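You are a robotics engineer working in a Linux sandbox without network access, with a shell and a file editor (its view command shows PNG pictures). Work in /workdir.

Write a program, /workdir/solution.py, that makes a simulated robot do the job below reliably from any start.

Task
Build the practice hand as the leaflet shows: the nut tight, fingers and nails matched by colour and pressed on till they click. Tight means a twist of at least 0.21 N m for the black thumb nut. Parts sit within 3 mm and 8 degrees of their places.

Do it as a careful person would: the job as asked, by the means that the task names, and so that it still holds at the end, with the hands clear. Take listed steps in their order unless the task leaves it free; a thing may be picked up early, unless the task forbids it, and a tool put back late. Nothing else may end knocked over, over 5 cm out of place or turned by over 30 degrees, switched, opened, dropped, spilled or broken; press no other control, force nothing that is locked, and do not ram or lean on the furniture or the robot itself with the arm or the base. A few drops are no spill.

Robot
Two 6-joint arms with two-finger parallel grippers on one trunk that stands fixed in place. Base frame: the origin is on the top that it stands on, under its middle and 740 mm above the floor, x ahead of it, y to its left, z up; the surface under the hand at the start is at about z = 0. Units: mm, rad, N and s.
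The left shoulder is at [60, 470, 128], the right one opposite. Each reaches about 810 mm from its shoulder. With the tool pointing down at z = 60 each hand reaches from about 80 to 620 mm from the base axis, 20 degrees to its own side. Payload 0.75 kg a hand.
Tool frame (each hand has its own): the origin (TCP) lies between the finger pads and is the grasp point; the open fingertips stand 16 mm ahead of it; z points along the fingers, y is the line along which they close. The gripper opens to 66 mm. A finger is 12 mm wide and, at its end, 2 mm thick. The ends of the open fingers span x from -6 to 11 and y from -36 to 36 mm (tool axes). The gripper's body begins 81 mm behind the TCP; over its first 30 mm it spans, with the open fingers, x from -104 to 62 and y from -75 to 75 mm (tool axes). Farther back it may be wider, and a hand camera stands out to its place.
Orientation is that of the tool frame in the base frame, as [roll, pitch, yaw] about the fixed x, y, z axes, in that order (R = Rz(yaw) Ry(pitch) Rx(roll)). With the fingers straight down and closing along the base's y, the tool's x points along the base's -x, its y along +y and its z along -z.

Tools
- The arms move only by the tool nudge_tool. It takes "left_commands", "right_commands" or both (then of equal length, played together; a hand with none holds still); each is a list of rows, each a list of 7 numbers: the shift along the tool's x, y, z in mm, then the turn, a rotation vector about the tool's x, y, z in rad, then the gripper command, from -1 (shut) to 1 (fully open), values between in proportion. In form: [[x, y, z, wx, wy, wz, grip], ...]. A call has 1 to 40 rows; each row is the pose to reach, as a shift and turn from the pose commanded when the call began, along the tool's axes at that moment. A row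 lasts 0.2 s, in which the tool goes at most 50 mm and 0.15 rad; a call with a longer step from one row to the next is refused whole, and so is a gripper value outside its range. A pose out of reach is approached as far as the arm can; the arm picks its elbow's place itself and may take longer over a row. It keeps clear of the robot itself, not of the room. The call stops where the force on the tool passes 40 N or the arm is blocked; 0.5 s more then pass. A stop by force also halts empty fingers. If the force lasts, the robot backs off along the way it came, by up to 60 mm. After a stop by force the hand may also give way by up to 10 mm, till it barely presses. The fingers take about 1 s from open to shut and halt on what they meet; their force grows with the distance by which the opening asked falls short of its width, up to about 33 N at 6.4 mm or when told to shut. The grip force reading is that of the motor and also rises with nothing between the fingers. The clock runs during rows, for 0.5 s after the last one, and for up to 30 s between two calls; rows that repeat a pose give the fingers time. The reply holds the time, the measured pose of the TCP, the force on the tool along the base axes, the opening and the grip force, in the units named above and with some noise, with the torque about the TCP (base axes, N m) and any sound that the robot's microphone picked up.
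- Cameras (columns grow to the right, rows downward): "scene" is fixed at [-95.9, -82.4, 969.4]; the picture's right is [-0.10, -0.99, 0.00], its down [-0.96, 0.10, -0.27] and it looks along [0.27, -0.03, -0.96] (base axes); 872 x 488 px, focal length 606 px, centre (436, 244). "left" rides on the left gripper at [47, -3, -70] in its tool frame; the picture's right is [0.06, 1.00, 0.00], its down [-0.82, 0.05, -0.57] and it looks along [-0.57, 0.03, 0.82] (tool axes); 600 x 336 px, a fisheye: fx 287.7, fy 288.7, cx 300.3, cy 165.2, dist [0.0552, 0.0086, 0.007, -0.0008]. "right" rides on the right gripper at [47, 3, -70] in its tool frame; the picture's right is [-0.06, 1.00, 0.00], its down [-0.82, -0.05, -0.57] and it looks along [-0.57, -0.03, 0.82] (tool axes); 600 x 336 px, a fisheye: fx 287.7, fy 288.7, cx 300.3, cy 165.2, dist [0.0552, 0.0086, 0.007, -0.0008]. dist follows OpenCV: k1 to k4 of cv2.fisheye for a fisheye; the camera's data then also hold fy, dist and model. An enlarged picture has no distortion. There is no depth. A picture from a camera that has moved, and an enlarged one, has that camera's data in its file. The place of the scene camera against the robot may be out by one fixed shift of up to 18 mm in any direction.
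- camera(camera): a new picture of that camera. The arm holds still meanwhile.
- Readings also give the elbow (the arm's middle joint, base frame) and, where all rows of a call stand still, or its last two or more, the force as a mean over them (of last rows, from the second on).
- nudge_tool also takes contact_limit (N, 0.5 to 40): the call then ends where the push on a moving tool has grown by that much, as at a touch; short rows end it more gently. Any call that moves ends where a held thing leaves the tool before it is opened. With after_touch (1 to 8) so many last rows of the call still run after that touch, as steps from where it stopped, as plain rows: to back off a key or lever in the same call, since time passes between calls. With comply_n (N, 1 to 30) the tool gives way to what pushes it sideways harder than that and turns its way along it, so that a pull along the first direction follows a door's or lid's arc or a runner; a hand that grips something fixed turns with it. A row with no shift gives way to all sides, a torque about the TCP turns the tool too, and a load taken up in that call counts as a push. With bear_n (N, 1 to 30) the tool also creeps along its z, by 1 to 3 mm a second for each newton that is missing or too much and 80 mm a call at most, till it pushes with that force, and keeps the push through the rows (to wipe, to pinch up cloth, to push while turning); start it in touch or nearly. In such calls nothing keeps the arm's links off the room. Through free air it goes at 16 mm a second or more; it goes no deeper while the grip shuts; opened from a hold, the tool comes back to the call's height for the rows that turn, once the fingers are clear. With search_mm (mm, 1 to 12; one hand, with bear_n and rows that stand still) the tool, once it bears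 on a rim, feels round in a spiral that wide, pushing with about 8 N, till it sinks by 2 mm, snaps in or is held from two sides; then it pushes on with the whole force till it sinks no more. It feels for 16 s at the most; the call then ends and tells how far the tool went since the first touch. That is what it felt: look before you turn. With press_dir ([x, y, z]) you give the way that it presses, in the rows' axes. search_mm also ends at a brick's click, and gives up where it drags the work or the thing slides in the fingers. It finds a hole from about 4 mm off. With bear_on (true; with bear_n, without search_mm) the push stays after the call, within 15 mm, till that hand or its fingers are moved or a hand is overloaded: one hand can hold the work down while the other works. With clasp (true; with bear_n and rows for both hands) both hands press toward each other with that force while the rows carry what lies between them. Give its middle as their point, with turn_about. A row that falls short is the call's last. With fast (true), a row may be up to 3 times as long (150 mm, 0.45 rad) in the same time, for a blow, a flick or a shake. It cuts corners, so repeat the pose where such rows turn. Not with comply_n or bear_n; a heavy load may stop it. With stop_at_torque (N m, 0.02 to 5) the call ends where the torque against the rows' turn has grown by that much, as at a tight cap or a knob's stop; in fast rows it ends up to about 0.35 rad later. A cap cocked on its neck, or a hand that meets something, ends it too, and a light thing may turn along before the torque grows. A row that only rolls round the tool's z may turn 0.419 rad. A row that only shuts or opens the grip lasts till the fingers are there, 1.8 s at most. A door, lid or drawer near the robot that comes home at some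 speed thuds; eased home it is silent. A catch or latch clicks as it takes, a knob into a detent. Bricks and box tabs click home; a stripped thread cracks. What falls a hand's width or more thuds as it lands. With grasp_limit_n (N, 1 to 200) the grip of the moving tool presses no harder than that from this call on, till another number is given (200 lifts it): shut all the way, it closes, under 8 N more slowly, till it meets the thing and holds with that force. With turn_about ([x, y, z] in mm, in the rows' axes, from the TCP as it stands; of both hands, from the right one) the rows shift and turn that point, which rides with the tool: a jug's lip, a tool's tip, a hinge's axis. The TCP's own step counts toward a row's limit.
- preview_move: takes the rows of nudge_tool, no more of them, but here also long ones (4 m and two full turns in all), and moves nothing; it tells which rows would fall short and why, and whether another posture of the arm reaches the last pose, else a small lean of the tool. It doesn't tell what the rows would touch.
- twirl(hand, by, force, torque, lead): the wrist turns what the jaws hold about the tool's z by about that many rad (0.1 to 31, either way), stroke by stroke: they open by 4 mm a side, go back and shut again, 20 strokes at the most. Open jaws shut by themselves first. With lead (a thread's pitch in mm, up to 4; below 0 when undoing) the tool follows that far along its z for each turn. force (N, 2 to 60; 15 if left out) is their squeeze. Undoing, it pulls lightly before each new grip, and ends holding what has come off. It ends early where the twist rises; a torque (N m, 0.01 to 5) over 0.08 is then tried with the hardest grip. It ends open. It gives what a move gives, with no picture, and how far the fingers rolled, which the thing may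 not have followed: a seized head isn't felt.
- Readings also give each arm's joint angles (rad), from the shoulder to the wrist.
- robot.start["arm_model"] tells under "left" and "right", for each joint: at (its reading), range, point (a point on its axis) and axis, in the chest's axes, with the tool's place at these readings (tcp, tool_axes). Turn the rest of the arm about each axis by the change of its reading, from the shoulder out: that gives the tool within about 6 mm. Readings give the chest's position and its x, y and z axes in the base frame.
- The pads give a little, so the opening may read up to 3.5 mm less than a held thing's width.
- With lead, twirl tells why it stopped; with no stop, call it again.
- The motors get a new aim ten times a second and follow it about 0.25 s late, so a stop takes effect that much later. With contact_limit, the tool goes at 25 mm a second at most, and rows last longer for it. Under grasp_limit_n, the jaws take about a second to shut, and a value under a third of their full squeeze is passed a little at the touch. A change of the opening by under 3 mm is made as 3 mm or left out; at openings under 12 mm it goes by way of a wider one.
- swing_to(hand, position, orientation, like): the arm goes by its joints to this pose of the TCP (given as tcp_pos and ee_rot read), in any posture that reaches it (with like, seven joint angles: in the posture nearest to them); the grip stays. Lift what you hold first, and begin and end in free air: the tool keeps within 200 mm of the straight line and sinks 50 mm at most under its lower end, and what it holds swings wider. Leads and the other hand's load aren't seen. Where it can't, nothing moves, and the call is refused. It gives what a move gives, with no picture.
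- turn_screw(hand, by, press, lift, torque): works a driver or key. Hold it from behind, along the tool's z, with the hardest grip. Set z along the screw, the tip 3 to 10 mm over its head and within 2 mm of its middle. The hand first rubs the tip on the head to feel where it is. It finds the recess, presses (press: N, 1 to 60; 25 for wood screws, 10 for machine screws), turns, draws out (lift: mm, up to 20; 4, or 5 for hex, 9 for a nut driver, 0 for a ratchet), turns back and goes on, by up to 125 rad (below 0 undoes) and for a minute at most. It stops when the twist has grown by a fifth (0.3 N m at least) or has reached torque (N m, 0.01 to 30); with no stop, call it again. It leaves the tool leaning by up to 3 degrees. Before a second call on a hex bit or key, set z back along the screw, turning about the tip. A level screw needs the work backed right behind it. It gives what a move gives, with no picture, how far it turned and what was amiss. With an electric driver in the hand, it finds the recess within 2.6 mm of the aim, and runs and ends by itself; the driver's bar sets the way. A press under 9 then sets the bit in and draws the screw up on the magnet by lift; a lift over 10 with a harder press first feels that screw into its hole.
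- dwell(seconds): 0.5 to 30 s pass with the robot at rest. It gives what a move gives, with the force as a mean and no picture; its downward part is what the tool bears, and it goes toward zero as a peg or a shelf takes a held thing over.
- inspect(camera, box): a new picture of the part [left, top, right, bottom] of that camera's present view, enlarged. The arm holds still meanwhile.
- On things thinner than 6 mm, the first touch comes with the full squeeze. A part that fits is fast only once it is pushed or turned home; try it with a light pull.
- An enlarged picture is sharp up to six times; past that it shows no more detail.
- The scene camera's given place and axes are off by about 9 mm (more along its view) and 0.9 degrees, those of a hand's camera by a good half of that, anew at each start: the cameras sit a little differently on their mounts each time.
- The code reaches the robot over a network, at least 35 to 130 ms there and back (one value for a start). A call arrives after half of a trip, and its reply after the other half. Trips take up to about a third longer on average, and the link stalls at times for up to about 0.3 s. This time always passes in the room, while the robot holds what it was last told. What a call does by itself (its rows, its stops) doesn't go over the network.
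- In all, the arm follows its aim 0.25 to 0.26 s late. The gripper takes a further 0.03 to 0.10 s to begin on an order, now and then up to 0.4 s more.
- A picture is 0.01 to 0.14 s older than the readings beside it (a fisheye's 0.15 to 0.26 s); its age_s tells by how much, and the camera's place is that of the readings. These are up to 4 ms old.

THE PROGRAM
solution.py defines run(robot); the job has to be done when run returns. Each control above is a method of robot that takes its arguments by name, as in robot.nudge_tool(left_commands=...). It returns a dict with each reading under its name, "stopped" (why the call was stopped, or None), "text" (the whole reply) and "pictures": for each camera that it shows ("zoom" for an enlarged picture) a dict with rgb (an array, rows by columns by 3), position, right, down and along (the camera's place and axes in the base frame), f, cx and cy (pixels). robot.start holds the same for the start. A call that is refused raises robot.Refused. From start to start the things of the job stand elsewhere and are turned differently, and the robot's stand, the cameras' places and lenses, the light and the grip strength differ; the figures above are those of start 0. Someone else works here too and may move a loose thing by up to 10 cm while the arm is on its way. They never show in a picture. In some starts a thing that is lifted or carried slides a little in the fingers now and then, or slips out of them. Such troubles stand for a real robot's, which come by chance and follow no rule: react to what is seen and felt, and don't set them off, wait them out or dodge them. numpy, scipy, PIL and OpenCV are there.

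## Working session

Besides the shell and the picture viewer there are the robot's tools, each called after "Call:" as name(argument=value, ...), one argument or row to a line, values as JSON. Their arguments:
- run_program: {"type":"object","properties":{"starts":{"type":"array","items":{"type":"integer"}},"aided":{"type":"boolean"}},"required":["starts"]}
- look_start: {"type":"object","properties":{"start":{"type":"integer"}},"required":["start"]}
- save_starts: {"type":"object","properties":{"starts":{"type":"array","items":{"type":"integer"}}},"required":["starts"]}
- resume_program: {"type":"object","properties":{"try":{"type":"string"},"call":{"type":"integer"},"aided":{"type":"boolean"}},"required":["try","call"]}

Start 0 reads:
t: 0.0
left_tcp_pos: [290.0, -0.2, 218.8]
left_ee_rot: [3.127, -0.007, 3.14]
left_force: [-0.5, -0.6, 0.1]
left_torque: [-0.02, 0.0, 0.0]
left_width: 66.0
left_grasp_force: 0.1
left_joint angles: [1.115, 0.752, 0.0, 0.435, 0.002, 1.97, 1.114]
left_elbow: [168.9, 247.0, 306.1]
right_tcp_pos: [301.7, -397.8, 321.2]
right_ee_rot: [-3.138, -0.007, 3.142]
right_force: [0.4, -1.1, 0.2]
right_torque: [0.05, -0.03, -0.02]
right_width: 66.0
right_grasp_force: 0.1
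right_joint angles: [0.29, -0.304, 0.0, 1.574, 0.0, 1.88, 0.29]
right_elbow: [29.0, -479.1, 431.9]
chest position: [-0.0, -0.0, 128.0]
chest axes: [[1.0, 0.0004, 0.0], [-0.0004, 1.0, 0.0], [0.0, 0.0, 1.0]]
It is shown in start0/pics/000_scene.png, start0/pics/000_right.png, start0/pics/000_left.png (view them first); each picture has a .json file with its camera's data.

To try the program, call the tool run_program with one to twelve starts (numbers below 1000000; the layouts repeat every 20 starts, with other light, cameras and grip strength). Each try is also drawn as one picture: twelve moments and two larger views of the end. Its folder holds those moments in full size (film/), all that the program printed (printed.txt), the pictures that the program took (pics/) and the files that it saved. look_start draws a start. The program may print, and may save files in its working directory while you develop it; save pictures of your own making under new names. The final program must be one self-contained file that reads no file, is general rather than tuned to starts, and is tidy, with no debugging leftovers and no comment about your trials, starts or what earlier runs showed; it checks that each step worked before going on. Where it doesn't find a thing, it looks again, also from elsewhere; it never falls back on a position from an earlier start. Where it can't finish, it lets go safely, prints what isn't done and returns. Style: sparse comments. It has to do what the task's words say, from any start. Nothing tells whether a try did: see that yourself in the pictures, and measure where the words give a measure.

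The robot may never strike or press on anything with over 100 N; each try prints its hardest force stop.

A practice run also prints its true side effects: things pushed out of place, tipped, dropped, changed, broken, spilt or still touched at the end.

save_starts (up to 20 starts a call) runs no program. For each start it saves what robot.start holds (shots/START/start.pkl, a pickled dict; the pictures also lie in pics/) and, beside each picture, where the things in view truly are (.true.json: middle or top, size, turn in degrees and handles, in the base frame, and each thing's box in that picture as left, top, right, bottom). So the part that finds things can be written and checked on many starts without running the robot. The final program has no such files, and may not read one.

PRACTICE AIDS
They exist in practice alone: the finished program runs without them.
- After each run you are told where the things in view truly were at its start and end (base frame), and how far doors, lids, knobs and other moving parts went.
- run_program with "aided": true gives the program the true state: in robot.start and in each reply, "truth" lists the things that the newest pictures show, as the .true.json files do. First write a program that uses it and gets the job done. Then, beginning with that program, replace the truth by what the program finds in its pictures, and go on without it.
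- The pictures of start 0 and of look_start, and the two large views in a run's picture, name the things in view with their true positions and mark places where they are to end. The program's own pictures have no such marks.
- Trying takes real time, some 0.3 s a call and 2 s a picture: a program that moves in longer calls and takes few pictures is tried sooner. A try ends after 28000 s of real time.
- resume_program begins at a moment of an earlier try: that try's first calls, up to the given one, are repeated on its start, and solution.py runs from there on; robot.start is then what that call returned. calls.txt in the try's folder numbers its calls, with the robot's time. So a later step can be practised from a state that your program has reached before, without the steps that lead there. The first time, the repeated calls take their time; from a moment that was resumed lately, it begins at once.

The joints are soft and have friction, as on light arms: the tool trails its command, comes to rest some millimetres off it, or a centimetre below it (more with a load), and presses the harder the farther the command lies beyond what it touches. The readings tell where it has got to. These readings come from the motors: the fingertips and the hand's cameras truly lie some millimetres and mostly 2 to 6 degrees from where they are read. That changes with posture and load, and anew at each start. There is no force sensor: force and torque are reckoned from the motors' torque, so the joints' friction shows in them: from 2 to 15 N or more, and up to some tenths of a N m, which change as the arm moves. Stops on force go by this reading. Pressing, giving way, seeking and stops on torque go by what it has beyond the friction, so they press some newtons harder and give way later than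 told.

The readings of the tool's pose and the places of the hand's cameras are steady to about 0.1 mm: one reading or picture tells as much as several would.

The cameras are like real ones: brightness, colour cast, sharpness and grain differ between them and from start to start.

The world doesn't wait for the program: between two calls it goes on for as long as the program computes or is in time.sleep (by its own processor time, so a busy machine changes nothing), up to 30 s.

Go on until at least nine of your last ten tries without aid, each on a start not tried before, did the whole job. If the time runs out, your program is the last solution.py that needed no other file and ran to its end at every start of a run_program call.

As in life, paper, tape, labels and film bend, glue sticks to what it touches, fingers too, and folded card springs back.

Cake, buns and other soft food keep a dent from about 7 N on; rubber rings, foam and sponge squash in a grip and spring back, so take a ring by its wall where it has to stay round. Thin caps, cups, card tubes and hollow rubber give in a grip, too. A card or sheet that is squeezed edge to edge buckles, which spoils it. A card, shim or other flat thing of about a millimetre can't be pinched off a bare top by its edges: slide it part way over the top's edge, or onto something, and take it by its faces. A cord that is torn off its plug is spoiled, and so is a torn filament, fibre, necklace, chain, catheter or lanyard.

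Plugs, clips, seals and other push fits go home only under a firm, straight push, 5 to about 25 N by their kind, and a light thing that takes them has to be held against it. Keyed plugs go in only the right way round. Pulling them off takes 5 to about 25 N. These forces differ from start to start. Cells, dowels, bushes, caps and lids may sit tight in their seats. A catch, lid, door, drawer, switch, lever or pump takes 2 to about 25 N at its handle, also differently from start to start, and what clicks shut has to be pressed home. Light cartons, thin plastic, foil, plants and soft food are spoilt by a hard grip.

```bash
cd /workdir; ls -laR . | head -50; cat start0/pics/*.json; nproc; free -g; python3 -V
```

```text
.:
total 16
drwxr-xr-x  4 agent agent 4096 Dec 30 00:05 .
drwxr-xr-x 22 root  root  4096 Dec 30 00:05 ..
drwxr-xr-x  2 agent agent 4096 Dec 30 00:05 pics
drwxr-xr-x  3 agent agent 4096 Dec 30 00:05 start0

./pics:
total 8
drwxr-xr-x 2 agent agent 4096 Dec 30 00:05 .
drwxr-xr-x 4 agent agent 4096 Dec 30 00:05 ..

./start0:
total 12
drwxr-xr-x 3 agent agent 4096 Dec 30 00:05 .
drwxr-xr-x 4 agent agent 4096 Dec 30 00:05 ..
drwxr-xr-x 2 agent agent 4096 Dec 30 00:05 pics

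./start0/pics:
total 1132
drwxr-xr-x 2 agent agent   4096 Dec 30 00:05 .
drwxr-xr-x 3 agent agent   4096 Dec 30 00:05 ..
-rw-r--r-- 1 agent agent    267 Jan  1  1970 000_left.json
-rw-r--r-- 1 agent agent 297334 Jan  1  1970 000_left.png
-rw-r--r-- 1 agent agent    272 Jan  1  1970 000_right.json
-rw-r--r-- 1 agent agent 284079 Jan  1  1970 000_right.png
-rw-r--r-- 1 agent agent    195 Jan  1  1970 000_scene.json
-rw-r--r-- 1 agent agent 550808 Jan  1  1970 000_scene.png
{"position": [242.9, -3.9, 289.5], "right": [-0.058, 0.9982, 0.0134], "down": [0.8206, 0.0401, 0.5701], "along": [0.5685, 0.0441, -0.8215], "f": 287.7, "cx": 300.3, "cy": 165.2, "fy": 288.7, "dist": [0.0552, 0.0086, 0.007, -0.0008], "model": "fisheye", "age_s": 0.23}{"position": [255.2, -394.6, 391.0], "right": [0.0594, 0.9983, -0.0039], "down": [0.8205, -0.0466, 0.5698], "along": [0.5687, -0.037, -0.8218], "f": 287.7, "cx": 300.3, "cy": 165.2, "fy": 288.7, "dist": [0.0552, 0.0086, 0.007, -0.0008], "model": "fisheye", "age_s": 0.201}{"position": [-95.9, -82.4, 969.4], "right": [-0.0996, -0.995, 0.0], "down": [-0.9568, 0.0957, -0.2747], "along": [0.2733, -0.0274, -0.9615], "f": 606.4, "cx": 436.0, "cy": 244.0, "age_s": 0.032}2
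               total        used        free      shared  buff/cache   available
Mem:               3           0           3           0           0           3
Swap:              0           0           0
Python 3.13.15
```

View /workdir/start0/pics/000_scene.png

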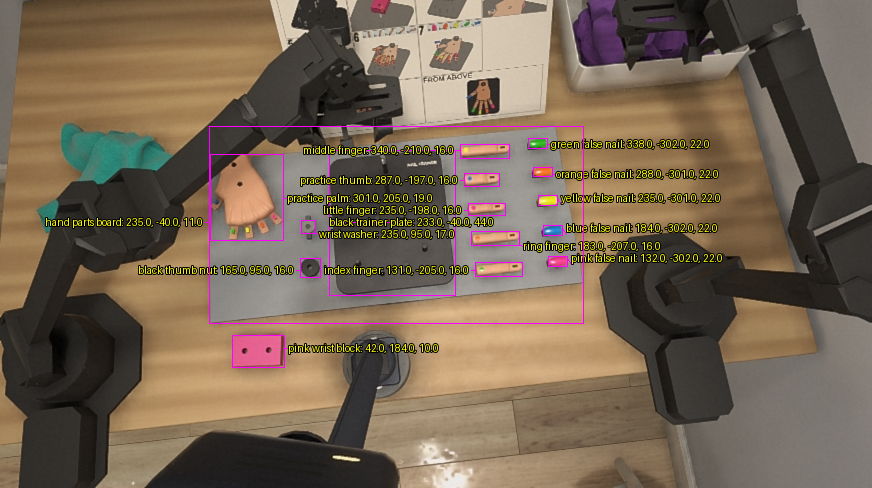

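View /workdir/start0/pics/000_left.png

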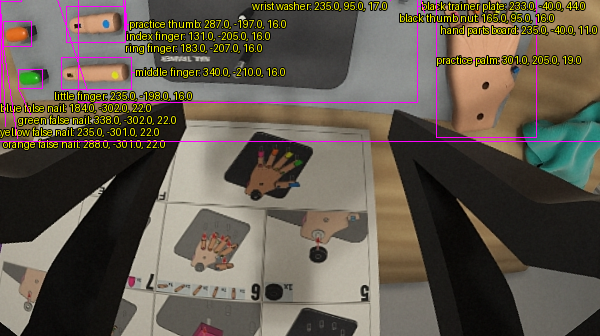

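View /workdir/start0/pics/000_right.png

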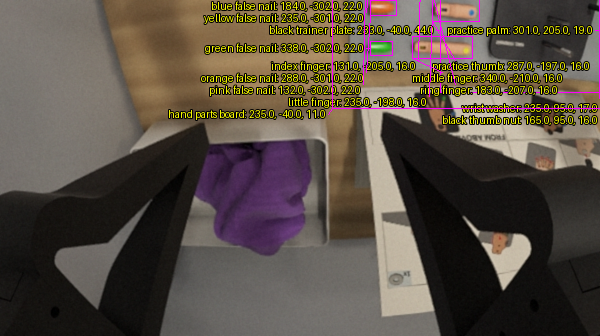

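Call:
save_starts(
  starts=[0,1,2,3,4,5,6,7,8,9,10,11,12,13,14,15,16,17,18,19],
)

```text
shots/0: start.pkl, pics/000_scene.true.json, pics/000_right.true.json, pics/000_left.true.json
shots/1: start.pkl, pics/000_scene.true.json, pics/000_right.true.json, pics/000_left.true.json
shots/2: start.pkl, pics/000_scene.true.json, pics/000_right.true.json, pics/000_left.true.json
shots/3: start.pkl, pics/000_scene.true.json, pics/000_right.true.json, pics/000_left.true.json
shots/4: start.pkl, pics/000_scene.true.json, pics/000_right.true.json, pics/000_left.true.json
shots/5: start.pkl, pics/000_scene.true.json, pics/000_right.true.json, pics/000_left.true.json
shots/6: start.pkl, pics/000_scene.true.json, pics/000_right.true.json, pics/000_left.true.json
shots/7: start.pkl, pics/000_scene.true.json, pics/000_right.true.json, pics/000_left.true.json
shots/8: start.pkl, pics/000_scene.true.json, pics/000_right.true.json, pics/000_left.true.json
shots/9: start.pkl, pics/000_scene.true.json, pics/000_right.true.json, pics/000_left.true.json
shots/10: start.pkl, pics/000_scene.true.json, pics/000_right.true.json, pics/000_left.true.json
shots/11: start.pkl, pics/000_scene.true.json, pics/000_right.true.json, pics/000_left.true.json
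shots/12: start.pkl, pics/000_scene.true.json, pics/000_right.true.json, pics/000_left.true.json
shots/13: start.pkl, pics/000_scene.true.json, pics/000_right.true.json, pics/000_left.true.json
shots/14: start.pkl, pics/000_scene.true.json, pics/000_right.true.json, pics/000_left.true.json
shots/15: start.pkl, pics/000_scene.true.json, pics/000_right.true.json, pics/000_left.true.json
shots/16: start.pkl, pics/000_scene.true.json, pics/000_right.true.json, pics/000_left.true.json
shots/17: start.pkl, pics/000_scene.true.json, pics/000_right.true.json, pics/000_left.true.json
shots/18: start.pkl, pics/000_scene.true.json, pics/000_right.true.json, pics/000_left.true.json
shots/19: start.pkl, pics/000_scene.true.json, pics/000_right.true.json, pics/000_left.true.json
```

```bash
cd /workdir; ls shots/0 shots/0/pics; cat shots/0/pics/000_scene.true.json; python3 -c "
import pickle
s=pickle.load(open('shots/0/start.pkl','rb'))
for k,v in s.items():
    if k=='pictures':
        for c,p in v.items(): print(c,{a:(b if a!='rgb' else b.shape) for a,b in p.items()})
    else: print(k,v)
"; pip list 2>/dev/null
```

```text
shots/0:
pics
start.pkl

shots/0/pics:
000_left.json
000_left.png
000_left.true.json
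000_right.json
000_right.png
000_right.true.json
000_scene.json
000_scene.png
000_scene.true.json
{"time_s": 0.0, "things": [{"name": "black trainer plate", "centre": [233.0, -40.0, 44.0], "size": [190.0, 235.0, 72.0], "yaw": -90.0, "tilt": 0, "foot_top_z": [8.0, 80.0], "box": [329, 150, 455, 295]}, {"name": "pink wrist block", "centre": [42.0, 184.0, 10.0], "size": [46.0, 74.0, 20.0], "yaw": -4.0, "tilt": 0, "foot_top_z": [0.0, 20.0], "box": [232, 335, 284, 367]}, {"name": "practice palm", "centre": [301.0, 205.0, 19.0], "size": [108.0, 149.0, 22.0], "yaw": -76.0, "tilt": 0, "foot_top_z": [8.0, 30.0], "box": [210, 154, 283, 240]}, {"name": "wrist washer", "centre": [235.0, 95.0, 17.0], "size": [22.0, 22.0, 2.0], "yaw": -90.0, "tilt": 0, "foot_top_z": [16.0, 18.0], "box": [301, 220, 315, 233]}, {"name": "black thumb nut", "centre": [165.0, 95.0, 16.0], "size": [30.0, 30.0, 15.0], "yaw": -90.0, "tilt": 0, "foot_top_z": [8.0, 23.0], "box": [300, 258, 320, 277]}, {"name": "practice thumb", "centre": [287.0, -197.0, 16.0], "size": [57.0, 45.0, 16.0], "yaw": 58.0, "tilt": 0, "foot_top_z": [8.0, 25.0], "box": [464, 173, 499, 186]}, {"name": "index finger", "centre": [131.0, -205.0, 16.0], "size": [44.0, 73.0, 16.0], "yaw": 24.0, "tilt": 0, "foot_top_z": [8.0, 25.0], "box": [475, 262, 522, 276]}, {"name": "middle finger", "centre": [340.0, -210.0, 16.0], "size": [28.0, 83.0, 16.0], "yaw": 8.0, "tilt": 0, "foot_top_z": [8.0, 25.0], "box": [460, 144, 509, 158]}, {"name": "ring finger", "centre": [183.0, -207.0, 16.0], "size": [26.0, 77.0, 16.0], "yaw": -8.0, "tilt": 0, "foot_top_z": [8.0, 25.0], "box": [471, 231, 519, 245]}, {"name": "little finger", "centre": [235.0, -198.0, 16.0], "size": [37.0, 59.0, 16.0], "yaw": -24.0, "tilt": 0, "foot_top_z": [8.0, 25.0], "box": [468, 203,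 505, 215]}, {"name": "blue false nail", "centre": [184.0, -302.0, 22.0], "size": [31.0, 25.0, 12.0], "yaw": 58.0, "tilt": 0, "foot_top_z": [16.0, 28.0], "box": [543, 225, 562, 235]}, {"name": "green false nail", "centre": [338.0, -302.0, 22.0], "size": [23.0, 31.0, 12.0], "yaw": 24.0, "tilt": 0, "foot_top_z": [16.0, 28.0], "box": [528, 138, 547, 148]}, {"name": "yellow false nail", "centre": [235.0, -301.0, 22.0], "size": [18.0, 31.0, 12.0], "yaw": 8.0, "tilt": 0, "foot_top_z": [16.0, 28.0], "box": [538, 195, 557, 205]}, {"name": "orange false nail", "centre": [288.0, -301.0, 22.0], "size": [18.0, 31.0, 12.0], "yaw": -8.0, "tilt": 0, "foot_top_z": [16.0, 28.0], "box": [533, 167, 552, 176]}, {"name": "pink false nail", "centre": [132.0, -302.0, 22.0], "size": [23.0, 31.0, 12.0], "yaw": -24.0, "tilt": 0, "foot_top_z": [16.0, 28.0], "box": [548, 256, 567, 266]}, {"name": "hand parts board", "centre": [235.0, -40.0, 11.0], "size": [600.0, 280.0, 22.0], "yaw": -90.0, "tilt": 0, "foot_top_z": [0.0, 22.0], "box": [209, 126, 583, 323]}]}stopped None
text t: 0.0
left_tcp_pos: [290.0, -0.2, 218.8]
left_ee_rot: [3.127, -0.007, 3.14]
left_force: [-0.5, -0.6, 0.1]
left_torque: [-0.02, 0.0, 0.0]
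left_width: 66.0
left_grasp_force: 0.1
left_joint angles: [1.115, 0.752, 0.0, 0.435, 0.002, 1.97, 1.114]
left_elbow: [168.9, 247.0, 306.1]
right_tcp_pos: [301.7, -397.8, 321.2]
right_ee_rot: [-3.138, -0.007, 3.142]
right_force: [0.4, -1.1, 0.2]
right_torque: [0.05, -0.03, -0.02]
right_width: 66.0
right_grasp_force: 0.1
right_joint angles: [0.29, -0.304, 0.0, 1.574, 0.0, 1.88, 0.29]
right_elbow: [29.0, -479.1, 431.9]
chest position: [-0.0, -0.0, 128.0]
chest axes: [[1.0, 0.0004, 0.0], [-0.0004, 1.0, 0.0], [0.0, 0.0, 1.0]]
t 0.0
left_tcp_pos [290.0, -0.2, 218.8]
left_ee_rot [3.127, -0.007, 3.14]
left_force [-0.5, -0.6, 0.1]
left_torque [-0.02, 0.0, 0.0]
left_width 66.0
left_grasp_force 0.1
left_joint angles [1.115, 0.752, 0.0, 0.435, 0.002, 1.97, 1.114]
left_elbow [168.9, 247.0, 306.1]
right_tcp_pos [301.7, -397.8, 321.2]
right_ee_rot [-3.138, -0.007, 3.142]
right_force [0.4, -1.1, 0.2]
right_torque [0.05, -0.03, -0.02]
right_width 66.0
right_grasp_force 0.1
right_joint angles [0.29, -0.304, 0.0, 1.574, 0.0, 1.88, 0.29]
right_elbow [29.0, -479.1, 431.9]
chest position [-0.0, -0.0, 128.0]
chest axes [[1.0, 0.0004, 0.0], [-0.0004, 1.0, 0.0], [0.0, 0.0, 1.0]]
scene {'position': array([-95.9, -82.4, 969.4]), 'right': array([-0.0996, -0.995 ,  0.    ]), 'down': array([-0.9568,  0.0957, -0.2747]), 'along': array([ 0.2733, -0.0274, -0.9615]), 'f': 606.4, 'cx': 436.0, 'cy': 244.0, 'age_s': 0.032, 'rgb': (488, 872, 3)}
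right {'position': array([ 255.2, -394.6,  391. ]), 'right': array([ 0.0594,  0.9983, -0.0039]), 'down': array([ 0.8205, -0.0466,  0.5698]), 'along': array([ 0.5687, -0.037 , -0.8218]), 'f': 287.7, 'cx': 300.3, 'cy': 165.2, 'fy': 288.7, 'dist': array([ 0.0552,  0.0086,  0.007 , -0.0008]), 'model': 'fisheye', 'age_s': 0.201, 'rgb': (336, 600, 3)}
left {'position': array([242.9,  -3.9, 289.5]), 'right': array([-0.058 ,  0.9982,  0.0134]), 'down': array([0.8206, 0.0401, 0.5701]), 'along': array([ 0.5685,  0.0441, -0.8215]), 'f': 287.7, 'cx': 300.3, 'cy': 165.2, 'fy': 288.7, 'dist': array([ 0.0552,  0.0086,  0.007 , -0.0008]), 'model': 'fisheye', 'age_s': 0.23, 'rgb': (336, 600, 3)}
arm_model {'left': {'at': [1.11561, 0.75294, 0.0, 0.43406, 0.0014, 1.9703, 1.11352], 'range': [[-3.05433, 3.05433], [-1.81514, 1.22173], [0.0, 0.0], [0.03491, 3.10669], [-3.05433, 3.05433], [-1.8326, 2.19911], [-3.05433, 3.05433]], 'point': [[60.0, 470.0, -48.0], [60.0, 470.0, 0.0], [60.0, 470.0, 0.0], [169.3, 246.7, 178.2], [250.8, 80.1, 253.1], [291.5, -3.1, 290.6], [290.7, -1.7, 185.8]], 'axis': [[0.0, 0.0, -1.0], [0.8982, 0.4396, 0.0], [0.0, 0.0, 0.0], [0.8982, 0.4396, 0.0], [-0.4076, 0.8329, -0.3745], [0.8984, 0.4391, -0.0013], [0.008, -0.0136, 0.9999]], 'slides': [False, False, False, False, False, False, False], 'tcp': [290.0, -0.4, 90.8], 'tool_axes': [[-1.0, 0.0019, 0.0073], [0.002, 0.9999, 0.0136], [-0.0072, 0.0136, -0.9999]]}, 'right': {'at': [0.29042, -0.30334, 0.0, 1.57394, -0.0007, 1.87955, 0.28903], 'range': [[-3.05433, 3.05433], [-1.81514, 1.22173], [0.0, 0.0], [0.03491, 3.10669], [-3.05433, 3.05433], [-1.8326, 2.19911], [-3.05433, 3.05433]], 'point': [[60.0, -470.0, -48.0], [60.0, -470.0, 0.0], [60.0, -470.0, 0.0], [28.6, -479.4, 304.1], [211.7, -424.7, 363.3], [303.2, -397.3, 392.8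], [302.4, -397.6, 288.1]], 'axis': [[0.0, 0.0, 1.0], [-0.2864, 0.9581, 0.0], [0.0, 0.0, 0.0], [-0.2864, 0.9581, 0.0], [0.9153, 0.2736, 0.2956], [-0.2862, 0.9582, -0.0007], [-0.008, -0.0031, -1.0]], 'slides': [False, False, False, False, False, False, False], 'tcp': [301.7, -397.9, 193.1], 'tool_axes': [[-1.0, -0.0004, 0.0072], [-0.0005, 1.0, -0.0031], [-0.0072, -0.0031, -1.0]]}}
```

```bash
cd /workdir; mkdir -p v; python3 -c "
from PIL import Image
for g in range(0,20,4):
    im=Image.new('RGB',(1744,976))
    for i in range(4):
        im.paste(Image.open(f'shots/{g+i}/pics/000_scene.png'),((i%2)*872,(i//2)*488))
    im.save(f'v/sc{g}.png')
"
```

```text
(no output)
```

View /workdir/v/sc0.png

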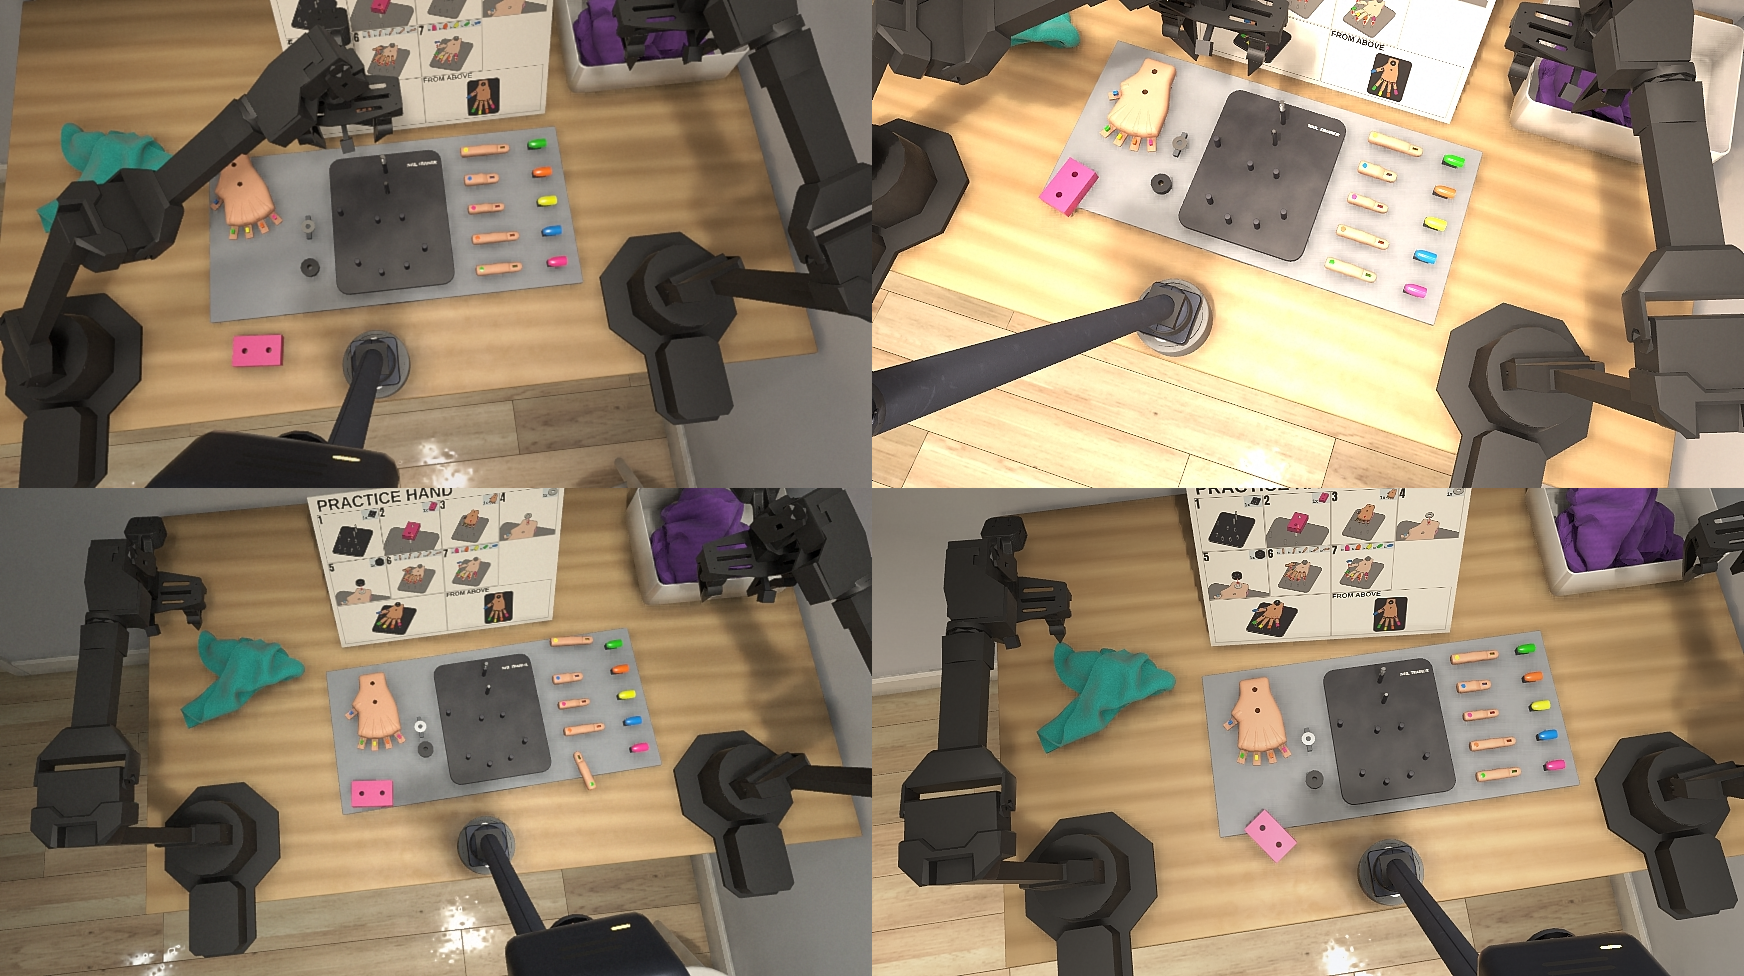

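View /workdir/v/sc4.png

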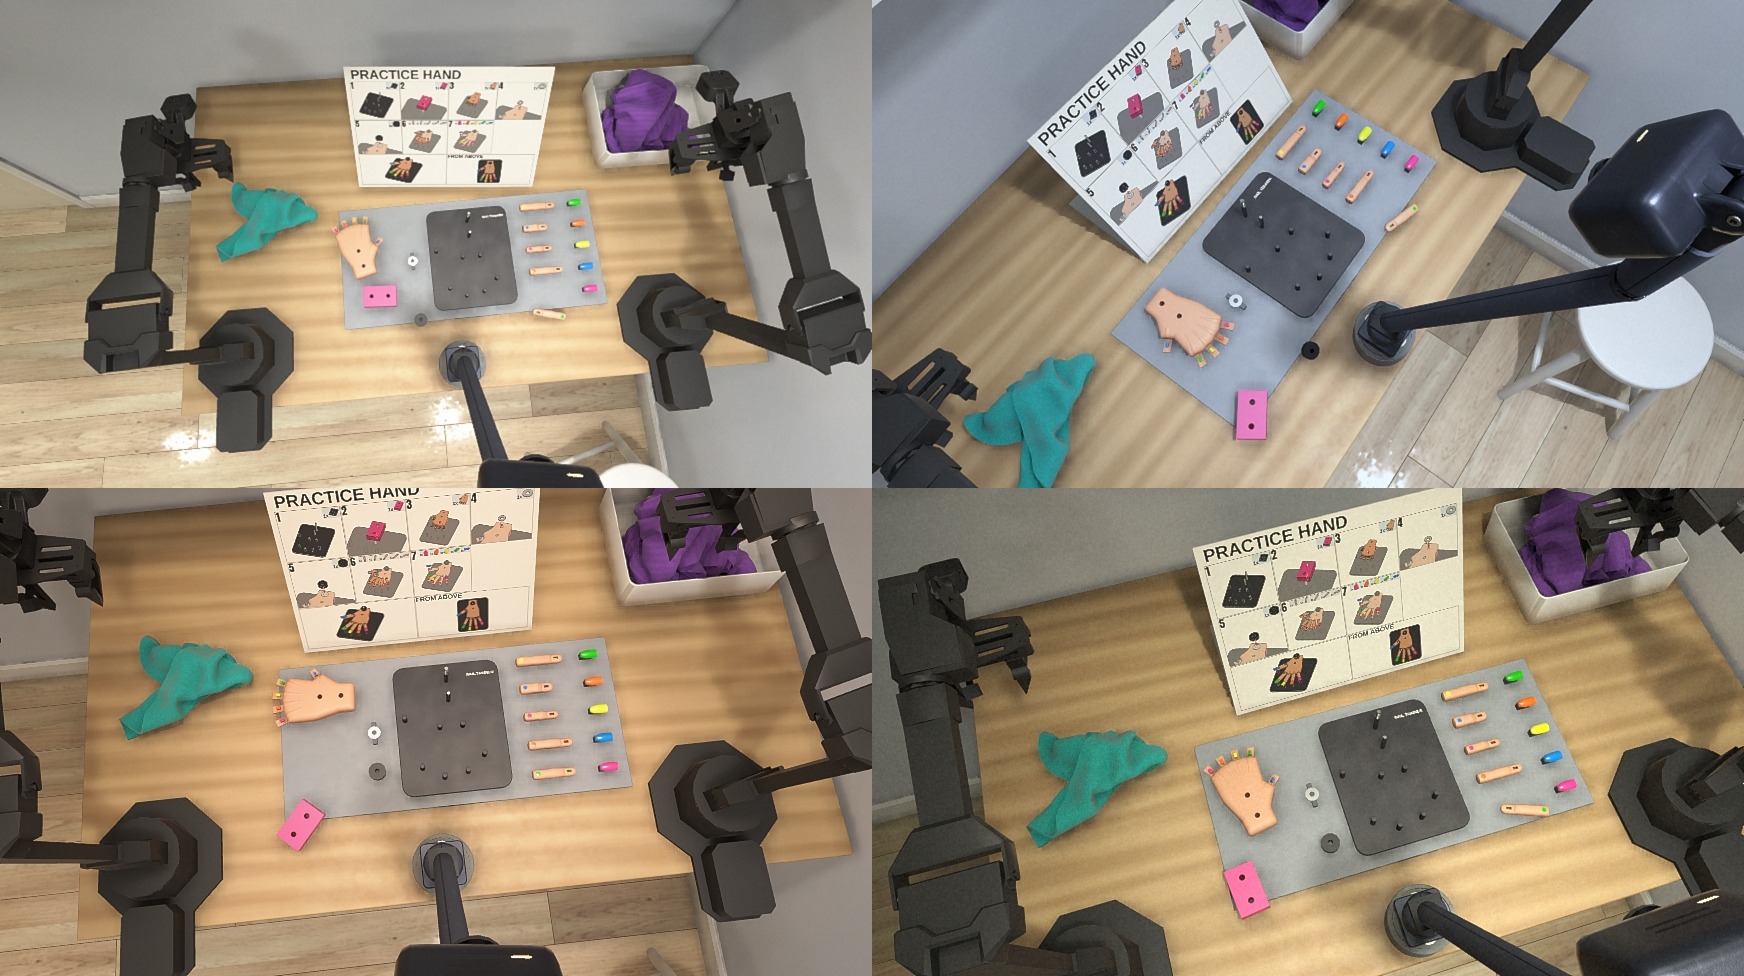

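```bash
cd /workdir; python3 -c "
import json,pickle
import numpy, scipy, cv2; print(numpy.__version__, scipy.__version__, cv2.__version__)
for i in range(20):
    t=json.load(open(f'shots/{i}/pics/000_scene.true.json'))['things']
    s=pickle.load(open(f'shots/{i}/start.pkl','rb'))
    print(i, s['left_tcp_pos'], s['right_tcp_pos'], s['arm_model']['left']['point'][1], s['arm_model']['right']['point'][1], s['chest position'],s['pictures']['scene']['position'])
    print('   ', '; '.join(f\"{x['name'].split()[-1] if 'finger' not in x['name'] and 'nail' not in x['name'] else x['name'].split()[0]} {x['centre'][0]:.0f},{x['centre'][1]:.0f},{x['centre'][2]:.0f} {x['yaw']:.0f}\" for x in t))
"
```

```text
2.3.5 1.16.1 4.12.0
0 [290.0, -0.2, 218.8] [301.7, -397.8, 321.2] [60.0, 470.0, 0.0] [60.0, -470.0, 0.0] [-0.0, -0.0, 128.0] [-95.9 -82.4 969.4]
    plate 233,-40,44 -90; block 42,184,10 -4; palm 301,205,19 -76; washer 235,95,17 -90; nut 165,95,16 -90; thumb 287,-197,16 58; index 131,-205,16 24; middle 340,-210,16 8; ring 183,-207,16 -8; little 235,-198,16 -24; blue 184,-302,22 58; green 338,-302,22 24; yellow 235,-301,22 8; orange 288,-301,22 -8; pink 132,-302,22 -24; board 235,-40,11 -90
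1 [290.2, 4.5, 218.6] [341.9, -370.8, 256.1] [60.0, 470.0, 0.0] [60.0, -470.0, 0.0] [0.1, -0.1, 127.9] [-117.4 -207.5  927. ]
    plate 245,-46,44 -91; block 135,216,18 -104; palm 294,172,19 -91; washer 250,89,17 -91; nut 180,90,16 -91; thumb 296,-205,16 57; index 140,-209,16 23; middle 348,-219,16 7; ring 191,-212,16 -9; little 244,-205,16 -25; blue 191,-308,22 57; green 345,-310,22 23; yellow 241,-307,22 7; orange 294,-308,22 -9; pink 139,-306,22 -25; board 247,-46,11 -91
2 [395.4, 470.0, 205.1] [307.0, -363.6, 317.6] [60.0, 470.0, 0.0] [60.0, -470.0, 0.0] [0.0, 0.0, 128.1] [ -31.4   92.2 1082.6]Traceback (most recent call last):
  File "<string>", line 8, in <module>
    print('   ', '; '.join(f"{x['name'].split()[-1] if 'finger' not in x['name'] and 'nail' not in x['name'] else x['name'].split()[0]} {x['centre'][0]:.0f},{x['centre'][1]:.0f},{x['centre'][2]:.0f} {x['yaw']:.0f}" for x in t))
                 ~~~~~~~~~^^^^^^^^^^^^^^^^^^^^^^^^^^^^^^^^^^^^^^^^^^^^^^^^^^^^^^^^^^^^^^^^^^^^^^^^^^^^^^^^^^^^^^^^^^^^^^^^^^^^^^^^^^^^^^^^^^^^^^^^^^^^^^^^^^^^^^^^^^^^^^^^^^^^^^^^^^^^^^^^^^^^^^^^^^^^^^^^^^^^^^^^^^^^^^^^^^^^^^^^
  File "<string>", line 8, in <genexpr>
    print('   ', '; '.join(f"{x['name'].split()[-1] if 'finger' not in x['name'] and 'nail' not in x['name'] else x['name'].split()[0]} {x['centre'][0]:.0f},{x['centre'][1]:.0f},{x['centre'][2]:.0f} {x['yaw']:.0f}" for x in t))
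                                                                                                                                                                                                        ~^^^^^^^
KeyError: 'yaw'
```

```bash
cd /workdir; python3 -c "
import json,pickle
for i in range(20):
    t=json.load(open(f'shots/{i}/pics/000_scene.true.json'))['things']
    s=pickle.load(open(f'shots/{i}/start.pkl','rb'))
    print(i, s['left_tcp_pos'], s['right_tcp_pos'], s['arm_model']['left']['point'][1], s['arm_model']['right']['point'][1],s['pictures']['scene']['position'], s['pictures']['scene']['f'], s['pictures']['left']['f'],s['pictures']['left']['rgb'].shape)
    print('   ', '; '.join(f\"{x['name'].split()[-1] if 'finger' not in x['name'] and 'nail' not in x['name'] else x['name'].split()[0]} {x['centre'][0]:.0f},{x['centre'][1]:.0f},{x['centre'][2]:.0f} {x.get('yaw',999):.0f}\" for x in t if 'centre' in x))
"; python3 -c "
import json
for x in json.load(open('/workdir/shots/2/pics/000_scene.true.json'))['things']: print(x)"
```

```text
0 [290.0, -0.2, 218.8] [301.7, -397.8, 321.2] [60.0, 470.0, 0.0] [60.0, -470.0, 0.0] [-95.9 -82.4 969.4] 606.4 287.7 (336, 600, 3)
    plate 233,-40,44 -90; block 42,184,10 -4; palm 301,205,19 -76; washer 235,95,17 -90; nut 165,95,16 -90; thumb 287,-197,16 58; index 131,-205,16 24; middle 340,-210,16 8; ring 183,-207,16 -8; little 235,-198,16 -24; blue 184,-302,22 58; green 338,-302,22 24; yellow 235,-301,22 8; orange 288,-301,22 -8; pink 132,-302,22 -24; board 235,-40,11 -90
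1 [290.2, 4.5, 218.6] [341.9, -370.8, 256.1] [60.0, 470.0, 0.0] [60.0, -470.0, 0.0] [-117.4 -207.5  927. ] 650.2 287.7 (336, 600, 3)
    plate 245,-46,44 -91; block 135,216,18 -104; palm 294,172,19 -91; washer 250,89,17 -91; nut 180,90,16 -91; thumb 296,-205,16 57; index 140,-209,16 23; middle 348,-219,16 7; ring 191,-212,16 -9; little 244,-205,16 -25; blue 191,-308,22 57; green 345,-310,22 23; yellow 241,-307,22 7; orange 294,-308,22 -9; pink 139,-306,22 -25; board 247,-46,11 -91
2 [395.4, 470.0, 205.1] [307.0, -363.6, 317.6] [60.0, 470.0, 0.0] [60.0, -470.0, 0.0] [ -31.4   92.2 1082.6] 581.8 287.7 (336, 600, 3)
    plate 235,-41,44 -87; block 113,193,18 176; palm 269,180,19 -87; washer 231,94,17 -87; nut 186,88,16 -79; thumb 297,-196,16 61; index 115,-199,16 129; middle 372,-216,16 6; ring 194,-211,16 -5; little 245,-199,16 -21; blue 200,-306,22 61; green 354,-297,22 27; yellow 250,-302,22 11; orange 303,-299,22 -5; pink 148,-308,22 -21; towel 375,419,22 999
3 [395.5, 469.8, 204.5] [310.4, -449.1, 316.1] [60.0, 470.0, 0.0] [60.0, -470.0, 0.0] [ -44.   156.7 1099.7] 670.4 287.7 (336, 600, 3)
    plate 233,-40,44 -90; block 84,178,17 126; palm 277,180,19 -90; washer 235,95,17 -90; nut 165,95,16 -90; thumb 287,-197,16 58; index 131,-205,16 24; middle 340,-210,16 8; ring 183,-207,16 -8; little 235,-198,16 -24; blue 184,-302,22 58; green 338,-302,22 24; yellow 235,-301,22 8; orange 288,-301,22 -8; pink 132,-302,22 -24; towel 375,419,22 999
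4 [395.5, 470.6, 204.6] [301.6, -424.2, 311.7] [60.0, 470.0, 0.0] [60.0, -470.0, 0.0] [ -12.9   74.  1111.8] 477.0 287.7 (336, 600, 3)
    plate 238,-45,44 -89; block 163,169,18 -3; palm 285,207,19 105; washer 239,90,17 -89; nut 103,82,16 -153; thumb 295,-202,16 59; index 92,-208,13 -170; middle 348,-214,16 9; ring 191,-213,16 -7; little 243,-204,16 -23; blue 194,-308,22 59; green 348,-306,22 25; yellow 244,-306,22 9; orange 297,-305,22 -7; pink 142,-309,22 -23; towel 375,419,22 999
5 [396.0, 469.7, 205.0] [336.5, -365.1, 308.9] [60.0, 470.0, 0.0] [60.0, -470.0, 0.0] [ -47.3  284.1 1060.9] 638.7 287.7 (336, 600, 3)
    plate 232,-40,44 -90; block 99,229,18 35; palm 278,180,19 -90; washer 235,95,17 -90; nut 85,91,10 29; thumb 287,-197,16 58; index 88,-199,14 -171; middle 340,-210,16 8; ring 183,-207,16 -8; little 235,-198,16 -24; blue 184,-302,22 58; green 338,-302,22 24; yellow 235,-301,22 8; orange 287,-301,22 -8; pink 132,-302,22 -24; towel 375,419,22 999
6 [396.4, 470.5, 296.8] [378.7, -392.2, 301.5] [60.0, 470.0, 0.0] [60.0, -470.0, 0.0] [ -64.3   11.  1096.8] 627.2 287.7 (336, 600, 3)
    plate 236,-40,44 -90; block 92,230,17 -131; palm 320,198,19 177; washer 239,95,17 -90; nut 169,95,16 -90; thumb 290,-198,16 58; index 135,-205,16 24; middle 343,-211,16 8; ring 186,-207,16 -8; little 238,-199,16 -24; blue 187,-302,22 58; green 341,-302,22 24; yellow 238,-301,22 8; orange 291,-301,22 -8; pink 135,-302,22 -24; towel 375,419,22 999
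7 [396.7, 469.3, 285.5] [366.1, -379.5, 289.7] [60.0, 470.0, 0.0] [60.0, -470.0, 0.0] [ -98.9  216.2 1069.4] 670.4 287.7 (336, 600, 3)
    plate 233,-40,44 -90; block 117,233,18 -83; palm 274,190,19 100; washer 235,95,17 -90; nut 150,91,16 -149; thumb 287,-197,16 58; index 113,-222,16 -177; middle 340,-210,16 8; ring 183,-207,16 -8; little 235,-198,16 -24; blue 184,-302,22 58; green 338,-302,22 24; yellow 235,-301,22 8; orange 288,-301,22 -8; pink 132,-302,22 -24; towel 375,419,22 999
8 [395.4, 469.8, 203.8] [262.3, -326.9, 348.7] [60.0, 470.0, 0.0] [60.0, -470.0, 0.0] [ -22.1    4.2 1070.5] 597.4 287.7 (336, 600, 3)
    plate 240,-56,44 -91; block 35,208,10 123; palm 296,199,19 63; washer 244,79,17 -91; nut 136,82,16 139; thumb 292,-214,16 57; index 136,-220,16 23; middle 344,-227,16 7; ring 187,-222,16 -9; little 240,-214,16 -25; blue 187,-317,22 57; green 341,-319,22 23; yellow 238,-316,22 7; orange 291,-317,22 -9; pink 135,-316,22 -25; towel 375,419,22 999
9 [395.5, 469.7, 204.5] [293.4, -355.4, 310.7] [60.0, 470.0, 0.0] [60.0, -470.0, 0.0] [ -98.3  -70.5 1054.1] 563.0 287.7 (336, 600, 3)
    plate 231,-41,44 -90; block 110,251,18 -155; palm 275,179,19 -90; washer 233,94,17 -90; nut 163,93,16 -90; thumb 287,-198,16 58; index 131,-207,16 24; middle 340,-211,16 8; ring 183,-209,16 -8; little 235,-200,16 -24; blue 185,-304,22 58; green 339,-302,22 24; yellow 235,-302,22 8; orange 288,-301,22 -8; pink 133,-304,22 -24; towel 375,419,22 999
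10 [289.9, 1.5, 218.8] [331.8, -254.6, 222.6] [60.0, 470.0, 0.0] [60.0, -470.0, 0.0] [-198.3   85.4 1318.6] 670.4 287.7 (336, 600, 3)
    plate 232,10,44 -90; block 78,287,16 -31; palm 277,230,19 -90; washer 235,145,17 -90; nut 149,136,16 -169; thumb 287,-147,16 58; index 102,-167,16 47; middle 340,-160,16 8; ring 183,-157,16 -8; little 235,-148,16 -24; blue 184,-252,22 58; green 338,-252,22 24; yellow 235,-251,22 8; orange 288,-251,22 -8; pink 132,-252,22 -24; board 235,10,11 -90
11 [396.9, 469.7, 295.5] [285.9, -354.3, 299.8] [60.0, 470.0, 0.0] [60.0, -470.0, 0.0] [ -79.3  211.9 1067.9] 670.4 287.7 (336, 600, 3)
    plate 239,-59,44 -89; block 131,217,18 77; palm 257,196,19 -4; washer 238,76,17 -89; nut 106,64,16 -91; thumb 296,-215,16 59; index 107,-211,16 -94; middle 349,-226,16 9; ring 192,-227,16 -7; little 244,-217,16 -23; blue 196,-322,22 59; green 350,-318,22 25; yellow 246,-319,22 9; orange 299,-318,22 -7; pink 144,-323,22 -23; towel 375,419,22 999
12 [396.7, 469.6, 287.0] [294.3, -415.7, 292.2] [60.0, 470.0, 0.0] [60.0, -470.0, 0.0] [-140.4  156.1 1070.1] 670.4 287.7 (336, 600, 3)
    plate 245,-57,44 -89; block 153,234,18 -48; palm 288,164,19 -89; washer 246,78,17 -89; nut 176,78,16 -89; thumb 301,-213,16 59; index 146,-223,16 25; middle 354,-225,16 9; ring 197,-224,16 -7; little 249,-215,16 -23; blue 200,-319,22 59; green 354,-317,22 25; yellow 250,-317,22 9; orange 303,-316,22 -7; pink 148,-319,22 -23; towel 375,419,22 999
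13 [395.5, 469.6, 204.0] [265.7, -384.2, 306.0] [60.0, 470.0, 0.0] [60.0, -470.0, 0.0] [ -48.8   39.8 1069.1] 644.8 287.7 (336, 600, 3)
    plate 240,-55,44 -91; block 54,176,10 -52; palm 287,165,19 -91; washer 244,80,17 -91; nut 117,86,16 -116; thumb 293,-212,16 57; index 137,-219,16 23; middle 346,-226,16 7; ring 189,-221,16 -9; little 241,-213,16 -25; blue 189,-317,22 57; green 343,-317,22 23; yellow 240,-315,22 7; orange 293,-316,22 -9; pink 137,-316,22 -25; towel 375,419,22 999
14 [397.2, 469.6, 291.3] [330.2, -502.6, 296.1] [60.0, 470.0, 0.0] [60.0, -470.0, 0.0] [-150.    49.6 1124. ] 618.4 287.7 (336, 600, 3)
    plate 241,-55,44 -89; block 118,167,18 -168; palm 323,165,19 -92; washer 240,80,17 -89; nut 170,78,16 -89; thumb 299,-211,16 59; index 117,-205,16 102; middle 352,-223,16 9; ring 195,-223,16 -7; little 247,-213,16 -23; blue 199,-319,22 59; green 353,-314,22 25; yellow 249,-316,22 9; orange 302,-314,22 -7; pink 147,-319,22 -23; towel 375,419,22 999
15 [396.7, 469.5, 253.3] [358.5, -423.0, 257.2] [60.0, 470.0, 0.0] [60.0, -470.0, 0.0] [ -36.9  187.2 1083.8] 670.4 287.7 (336, 600, 3)
    plate 243,-35,44 -90; block 189,222,18 -167; palm 312,200,19 97; washer 245,100,17 -90; nut 175,99,16 -90; thumb 298,-192,16 58; index 143,-201,16 24; middle 351,-205,16 8; ring 194,-203,16 -8; little 246,-194,16 -24; blue 196,-298,22 58; green 350,-297,22 24; yellow 246,-296,22 8; orange 299,-296,22 -8; pink 144,-298,22 -24; towel 375,419,22 999
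16 [395.3, 470.1, 204.4] [275.8, -407.9, 314.9] [60.0, 470.0, 0.0] [60.0, -470.0, 0.0] [-137.2  256.7 1042. ] 670.4 287.7 (336, 600, 3)
    plate 233,-40,44 -90; block 76,157,15 -33; palm 277,180,19 -90; washer 235,95,17 -90; nut 165,95,16 -90; thumb 287,-197,16 58; index 108,-206,16 158; middle 399,-250,9 -98; ring 183,-207,16 -8; little 235,-198,16 -24; blue 184,-302,22 58; green 338,-302,22 24; yellow 235,-301,22 8; orange 288,-301,22 -8; pink 132,-302,22 -24; towel 375,419,22 999
17 [396.5, 470.9, 248.3] [332.2, -488.2, 253.0] [60.0, 470.0, 0.0] [60.0, -470.0, 0.0] [ -18.7 -360.4 1067. ] 670.4 287.7 (336, 600, 3)
    plate 239,-41,44 -89; block 86,243,16 134; palm 307,209,19 -92; washer 239,94,17 -89; nut 169,93,16 -89; thumb 295,-198,16 59; index 140,-208,16 25; middle 348,-210,16 9; ring 191,-209,16 -7; little 243,-200,16 -23; blue 194,-304,22 59; green 348,-302,22 25; yellow 244,-302,22 9; orange 297,-301,22 -7; pink 142,-304,22 -23; towel 375,419,22 999
18 [290.5, -4.7, 219.1] [344.7, -468.6, 287.5] [60.0, 470.0, 0.0] [60.0, -470.0, 0.0] [ -12.2  -80.8 1007.1] 571.8 287.7 (336, 600, 3)
    plate 243,-54,44 -90; block 30,184,10 -33; palm 289,165,19 -90; washer 246,81,17 -90; nut 98,82,11 90; thumb 296,-212,16 58; index 101,-223,16 104; middle 348,-225,16 8; ring 191,-221,16 -8; little 243,-213,16 -24; blue 192,-316,22 58; green 346,-317,22 24; yellow 243,-315,22 8; orange 295,-315,22 -8; pink 140,-315,22 -24; board 245,-54,11 -90
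19 [350.8, 49.0, 221.0] [303.3, -288.9, 298.9] [60.0, 470.0, 0.0] [60.0, -470.0, 0.0] [-20.1 -51.6 964.7] 560.4 287.7 (336, 600, 3)
    plate 259,-4,44 -91; block 143,248,18 124; palm 284,221,19 -89; washer 242,136,17 -89; nut 139,127,16 154; thumb 297,-156,16 59; index 142,-165,16 25; middle 350,-168,16 9; ring 193,-167,16 -7; little 245,-157,16 -23; blue 196,-262,22 59; green 350,-260,22 25; yellow 246,-260,22 9; orange 299,-259,22 -7; pink 144,-262,22 -23; leaflet 524,91,133 -84
{'name': 'black trainer plate', 'centre': [235.0, -41.0, 44.0], 'size': [190.0, 235.0, 72.0], 'yaw': -87.0, 'tilt': 0, 'foot_top_z': [8.0, 80.0], 'box': [434, 166, 551, 297]}
{'name': 'pink wrist block', 'centre': [113.0, 193.0, 18.0], 'size': [46.0, 74.0, 20.0], 'yaw': 176.0, 'tilt': 0, 'foot_top_z': [8.0, 28.0], 'box': [351, 292, 393, 320]}
{'name': 'practice palm', 'centre': [269.0, 180.0, 19.0], 'size': [108.0, 149.0, 22.0], 'yaw': -87.0, 'tilt': 0, 'foot_top_z': [8.0, 30.0], 'box': [345, 184, 406, 263]}
{'name': 'wrist washer', 'centre': [231.0, 94.0, 17.0], 'size': [22.0, 22.0, 2.0], 'yaw': -87.0, 'tilt': 0, 'foot_top_z': [16.0, 18.0], 'box': [415, 233, 426, 244]}
{'name': 'black thumb nut', 'centre': [186.0, 88.0, 16.0], 'size': [30.0, 30.0, 15.0], 'yaw': -79.0, 'tilt': 0, 'foot_top_z': [8.0, 23.0], 'box': [418, 253, 434, 270]}
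{'name': 'practice thumb', 'centre': [297.0, -196.0, 16.0], 'size': [57.0, 45.0, 16.0], 'yaw': 61.0, 'tilt': 0, 'foot_top_z': [8.0, 25.0], 'box': [552, 184, 583, 197]}
{'name': 'index finger', 'centre': [115.0, -199.0, 16.0], 'size': [44.0, 73.0, 16.0], 'yaw': 129.0, 'tilt': 0, 'foot_top_z': [8.0, 25.0], 'box': [573, 263, 597, 302]}
{'name': 'middle finger', 'centre': [372.0, -216.0, 16.0], 'size': [28.0, 83.0, 16.0], 'yaw': 6.0, 'tilt': 0, 'foot_top_z': [8.0, 25.0], 'box': [549, 148, 593, 159]}
{'name': 'ring finger', 'centre': [194.0, -211.0, 16.0], 'size': [26.0, 77.0, 16.0], 'yaw': -5.0, 'tilt': 0, 'foot_top_z': [8.0, 25.0], 'box': [563, 235, 605, 248]}
{'name': 'little finger', 'centre': [245.0, -199.0, 16.0], 'size': [37.0, 59.0, 16.0], 'yaw': -21.0, 'tilt': 0, 'foot_top_z': [8.0, 25.0], 'box': [557, 210, 590, 222]}
{'name': 'blue false nail', 'centre': [200.0, -306.0, 22.0], 'size': [31.0, 25.0, 12.0], 'yaw': 61.0, 'tilt': 0, 'foot_top_z': [16.0, 28.0], 'box': [625, 228, 642, 237]}
{'name': 'green false nail', 'centre': [354.0, -297.0, 22.0], 'size': [23.0, 31.0, 12.0], 'yaw': 27.0, 'tilt': 0, 'foot_top_z': [16.0, 28.0], 'box': [606, 151, 623, 160]}
{'name': 'yellow false nail', 'centre': [250.0, -302.0, 22.0], 'size': [18.0, 31.0, 12.0], 'yaw': 11.0, 'tilt': 0, 'foot_top_z': [16.0, 28.0], 'box': [619, 202, 636, 211]}
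{'name': 'orange false nail', 'centre': [303.0, -299.0, 22.0], 'size': [18.0, 31.0, 12.0], 'yaw': -5.0, 'tilt': 0, 'foot_top_z': [16.0, 28.0], 'box': [613, 176, 629, 185]}
{'name': 'pink false nail', 'centre': [148.0, -308.0, 22.0], 'size': [23.0, 31.0, 12.0], 'yaw': -21.0, 'tilt': 0, 'foot_top_z': [16.0, 28.0], 'box': [632, 255, 649, 264]}
{'name': 'teal face towel', 'centre': [375.0, 419.0, 22.0], 'corners': [[355.0, 314.0, 17.0], [376.0, 307.0, 20.0], [468.0, 492.0, 5.0], [277.0, 532.0, 3.0]], 'top_z': 56.0, 'own_corners': [[468.0, 492.0, 5.0], [379.0, 391.0, 3.0], [439.0, 387.0, 14.0], [277.0, 532.0, 3.0]], 'lies_open': 0.24, 'box': [180, 142, 305, 241]}
```

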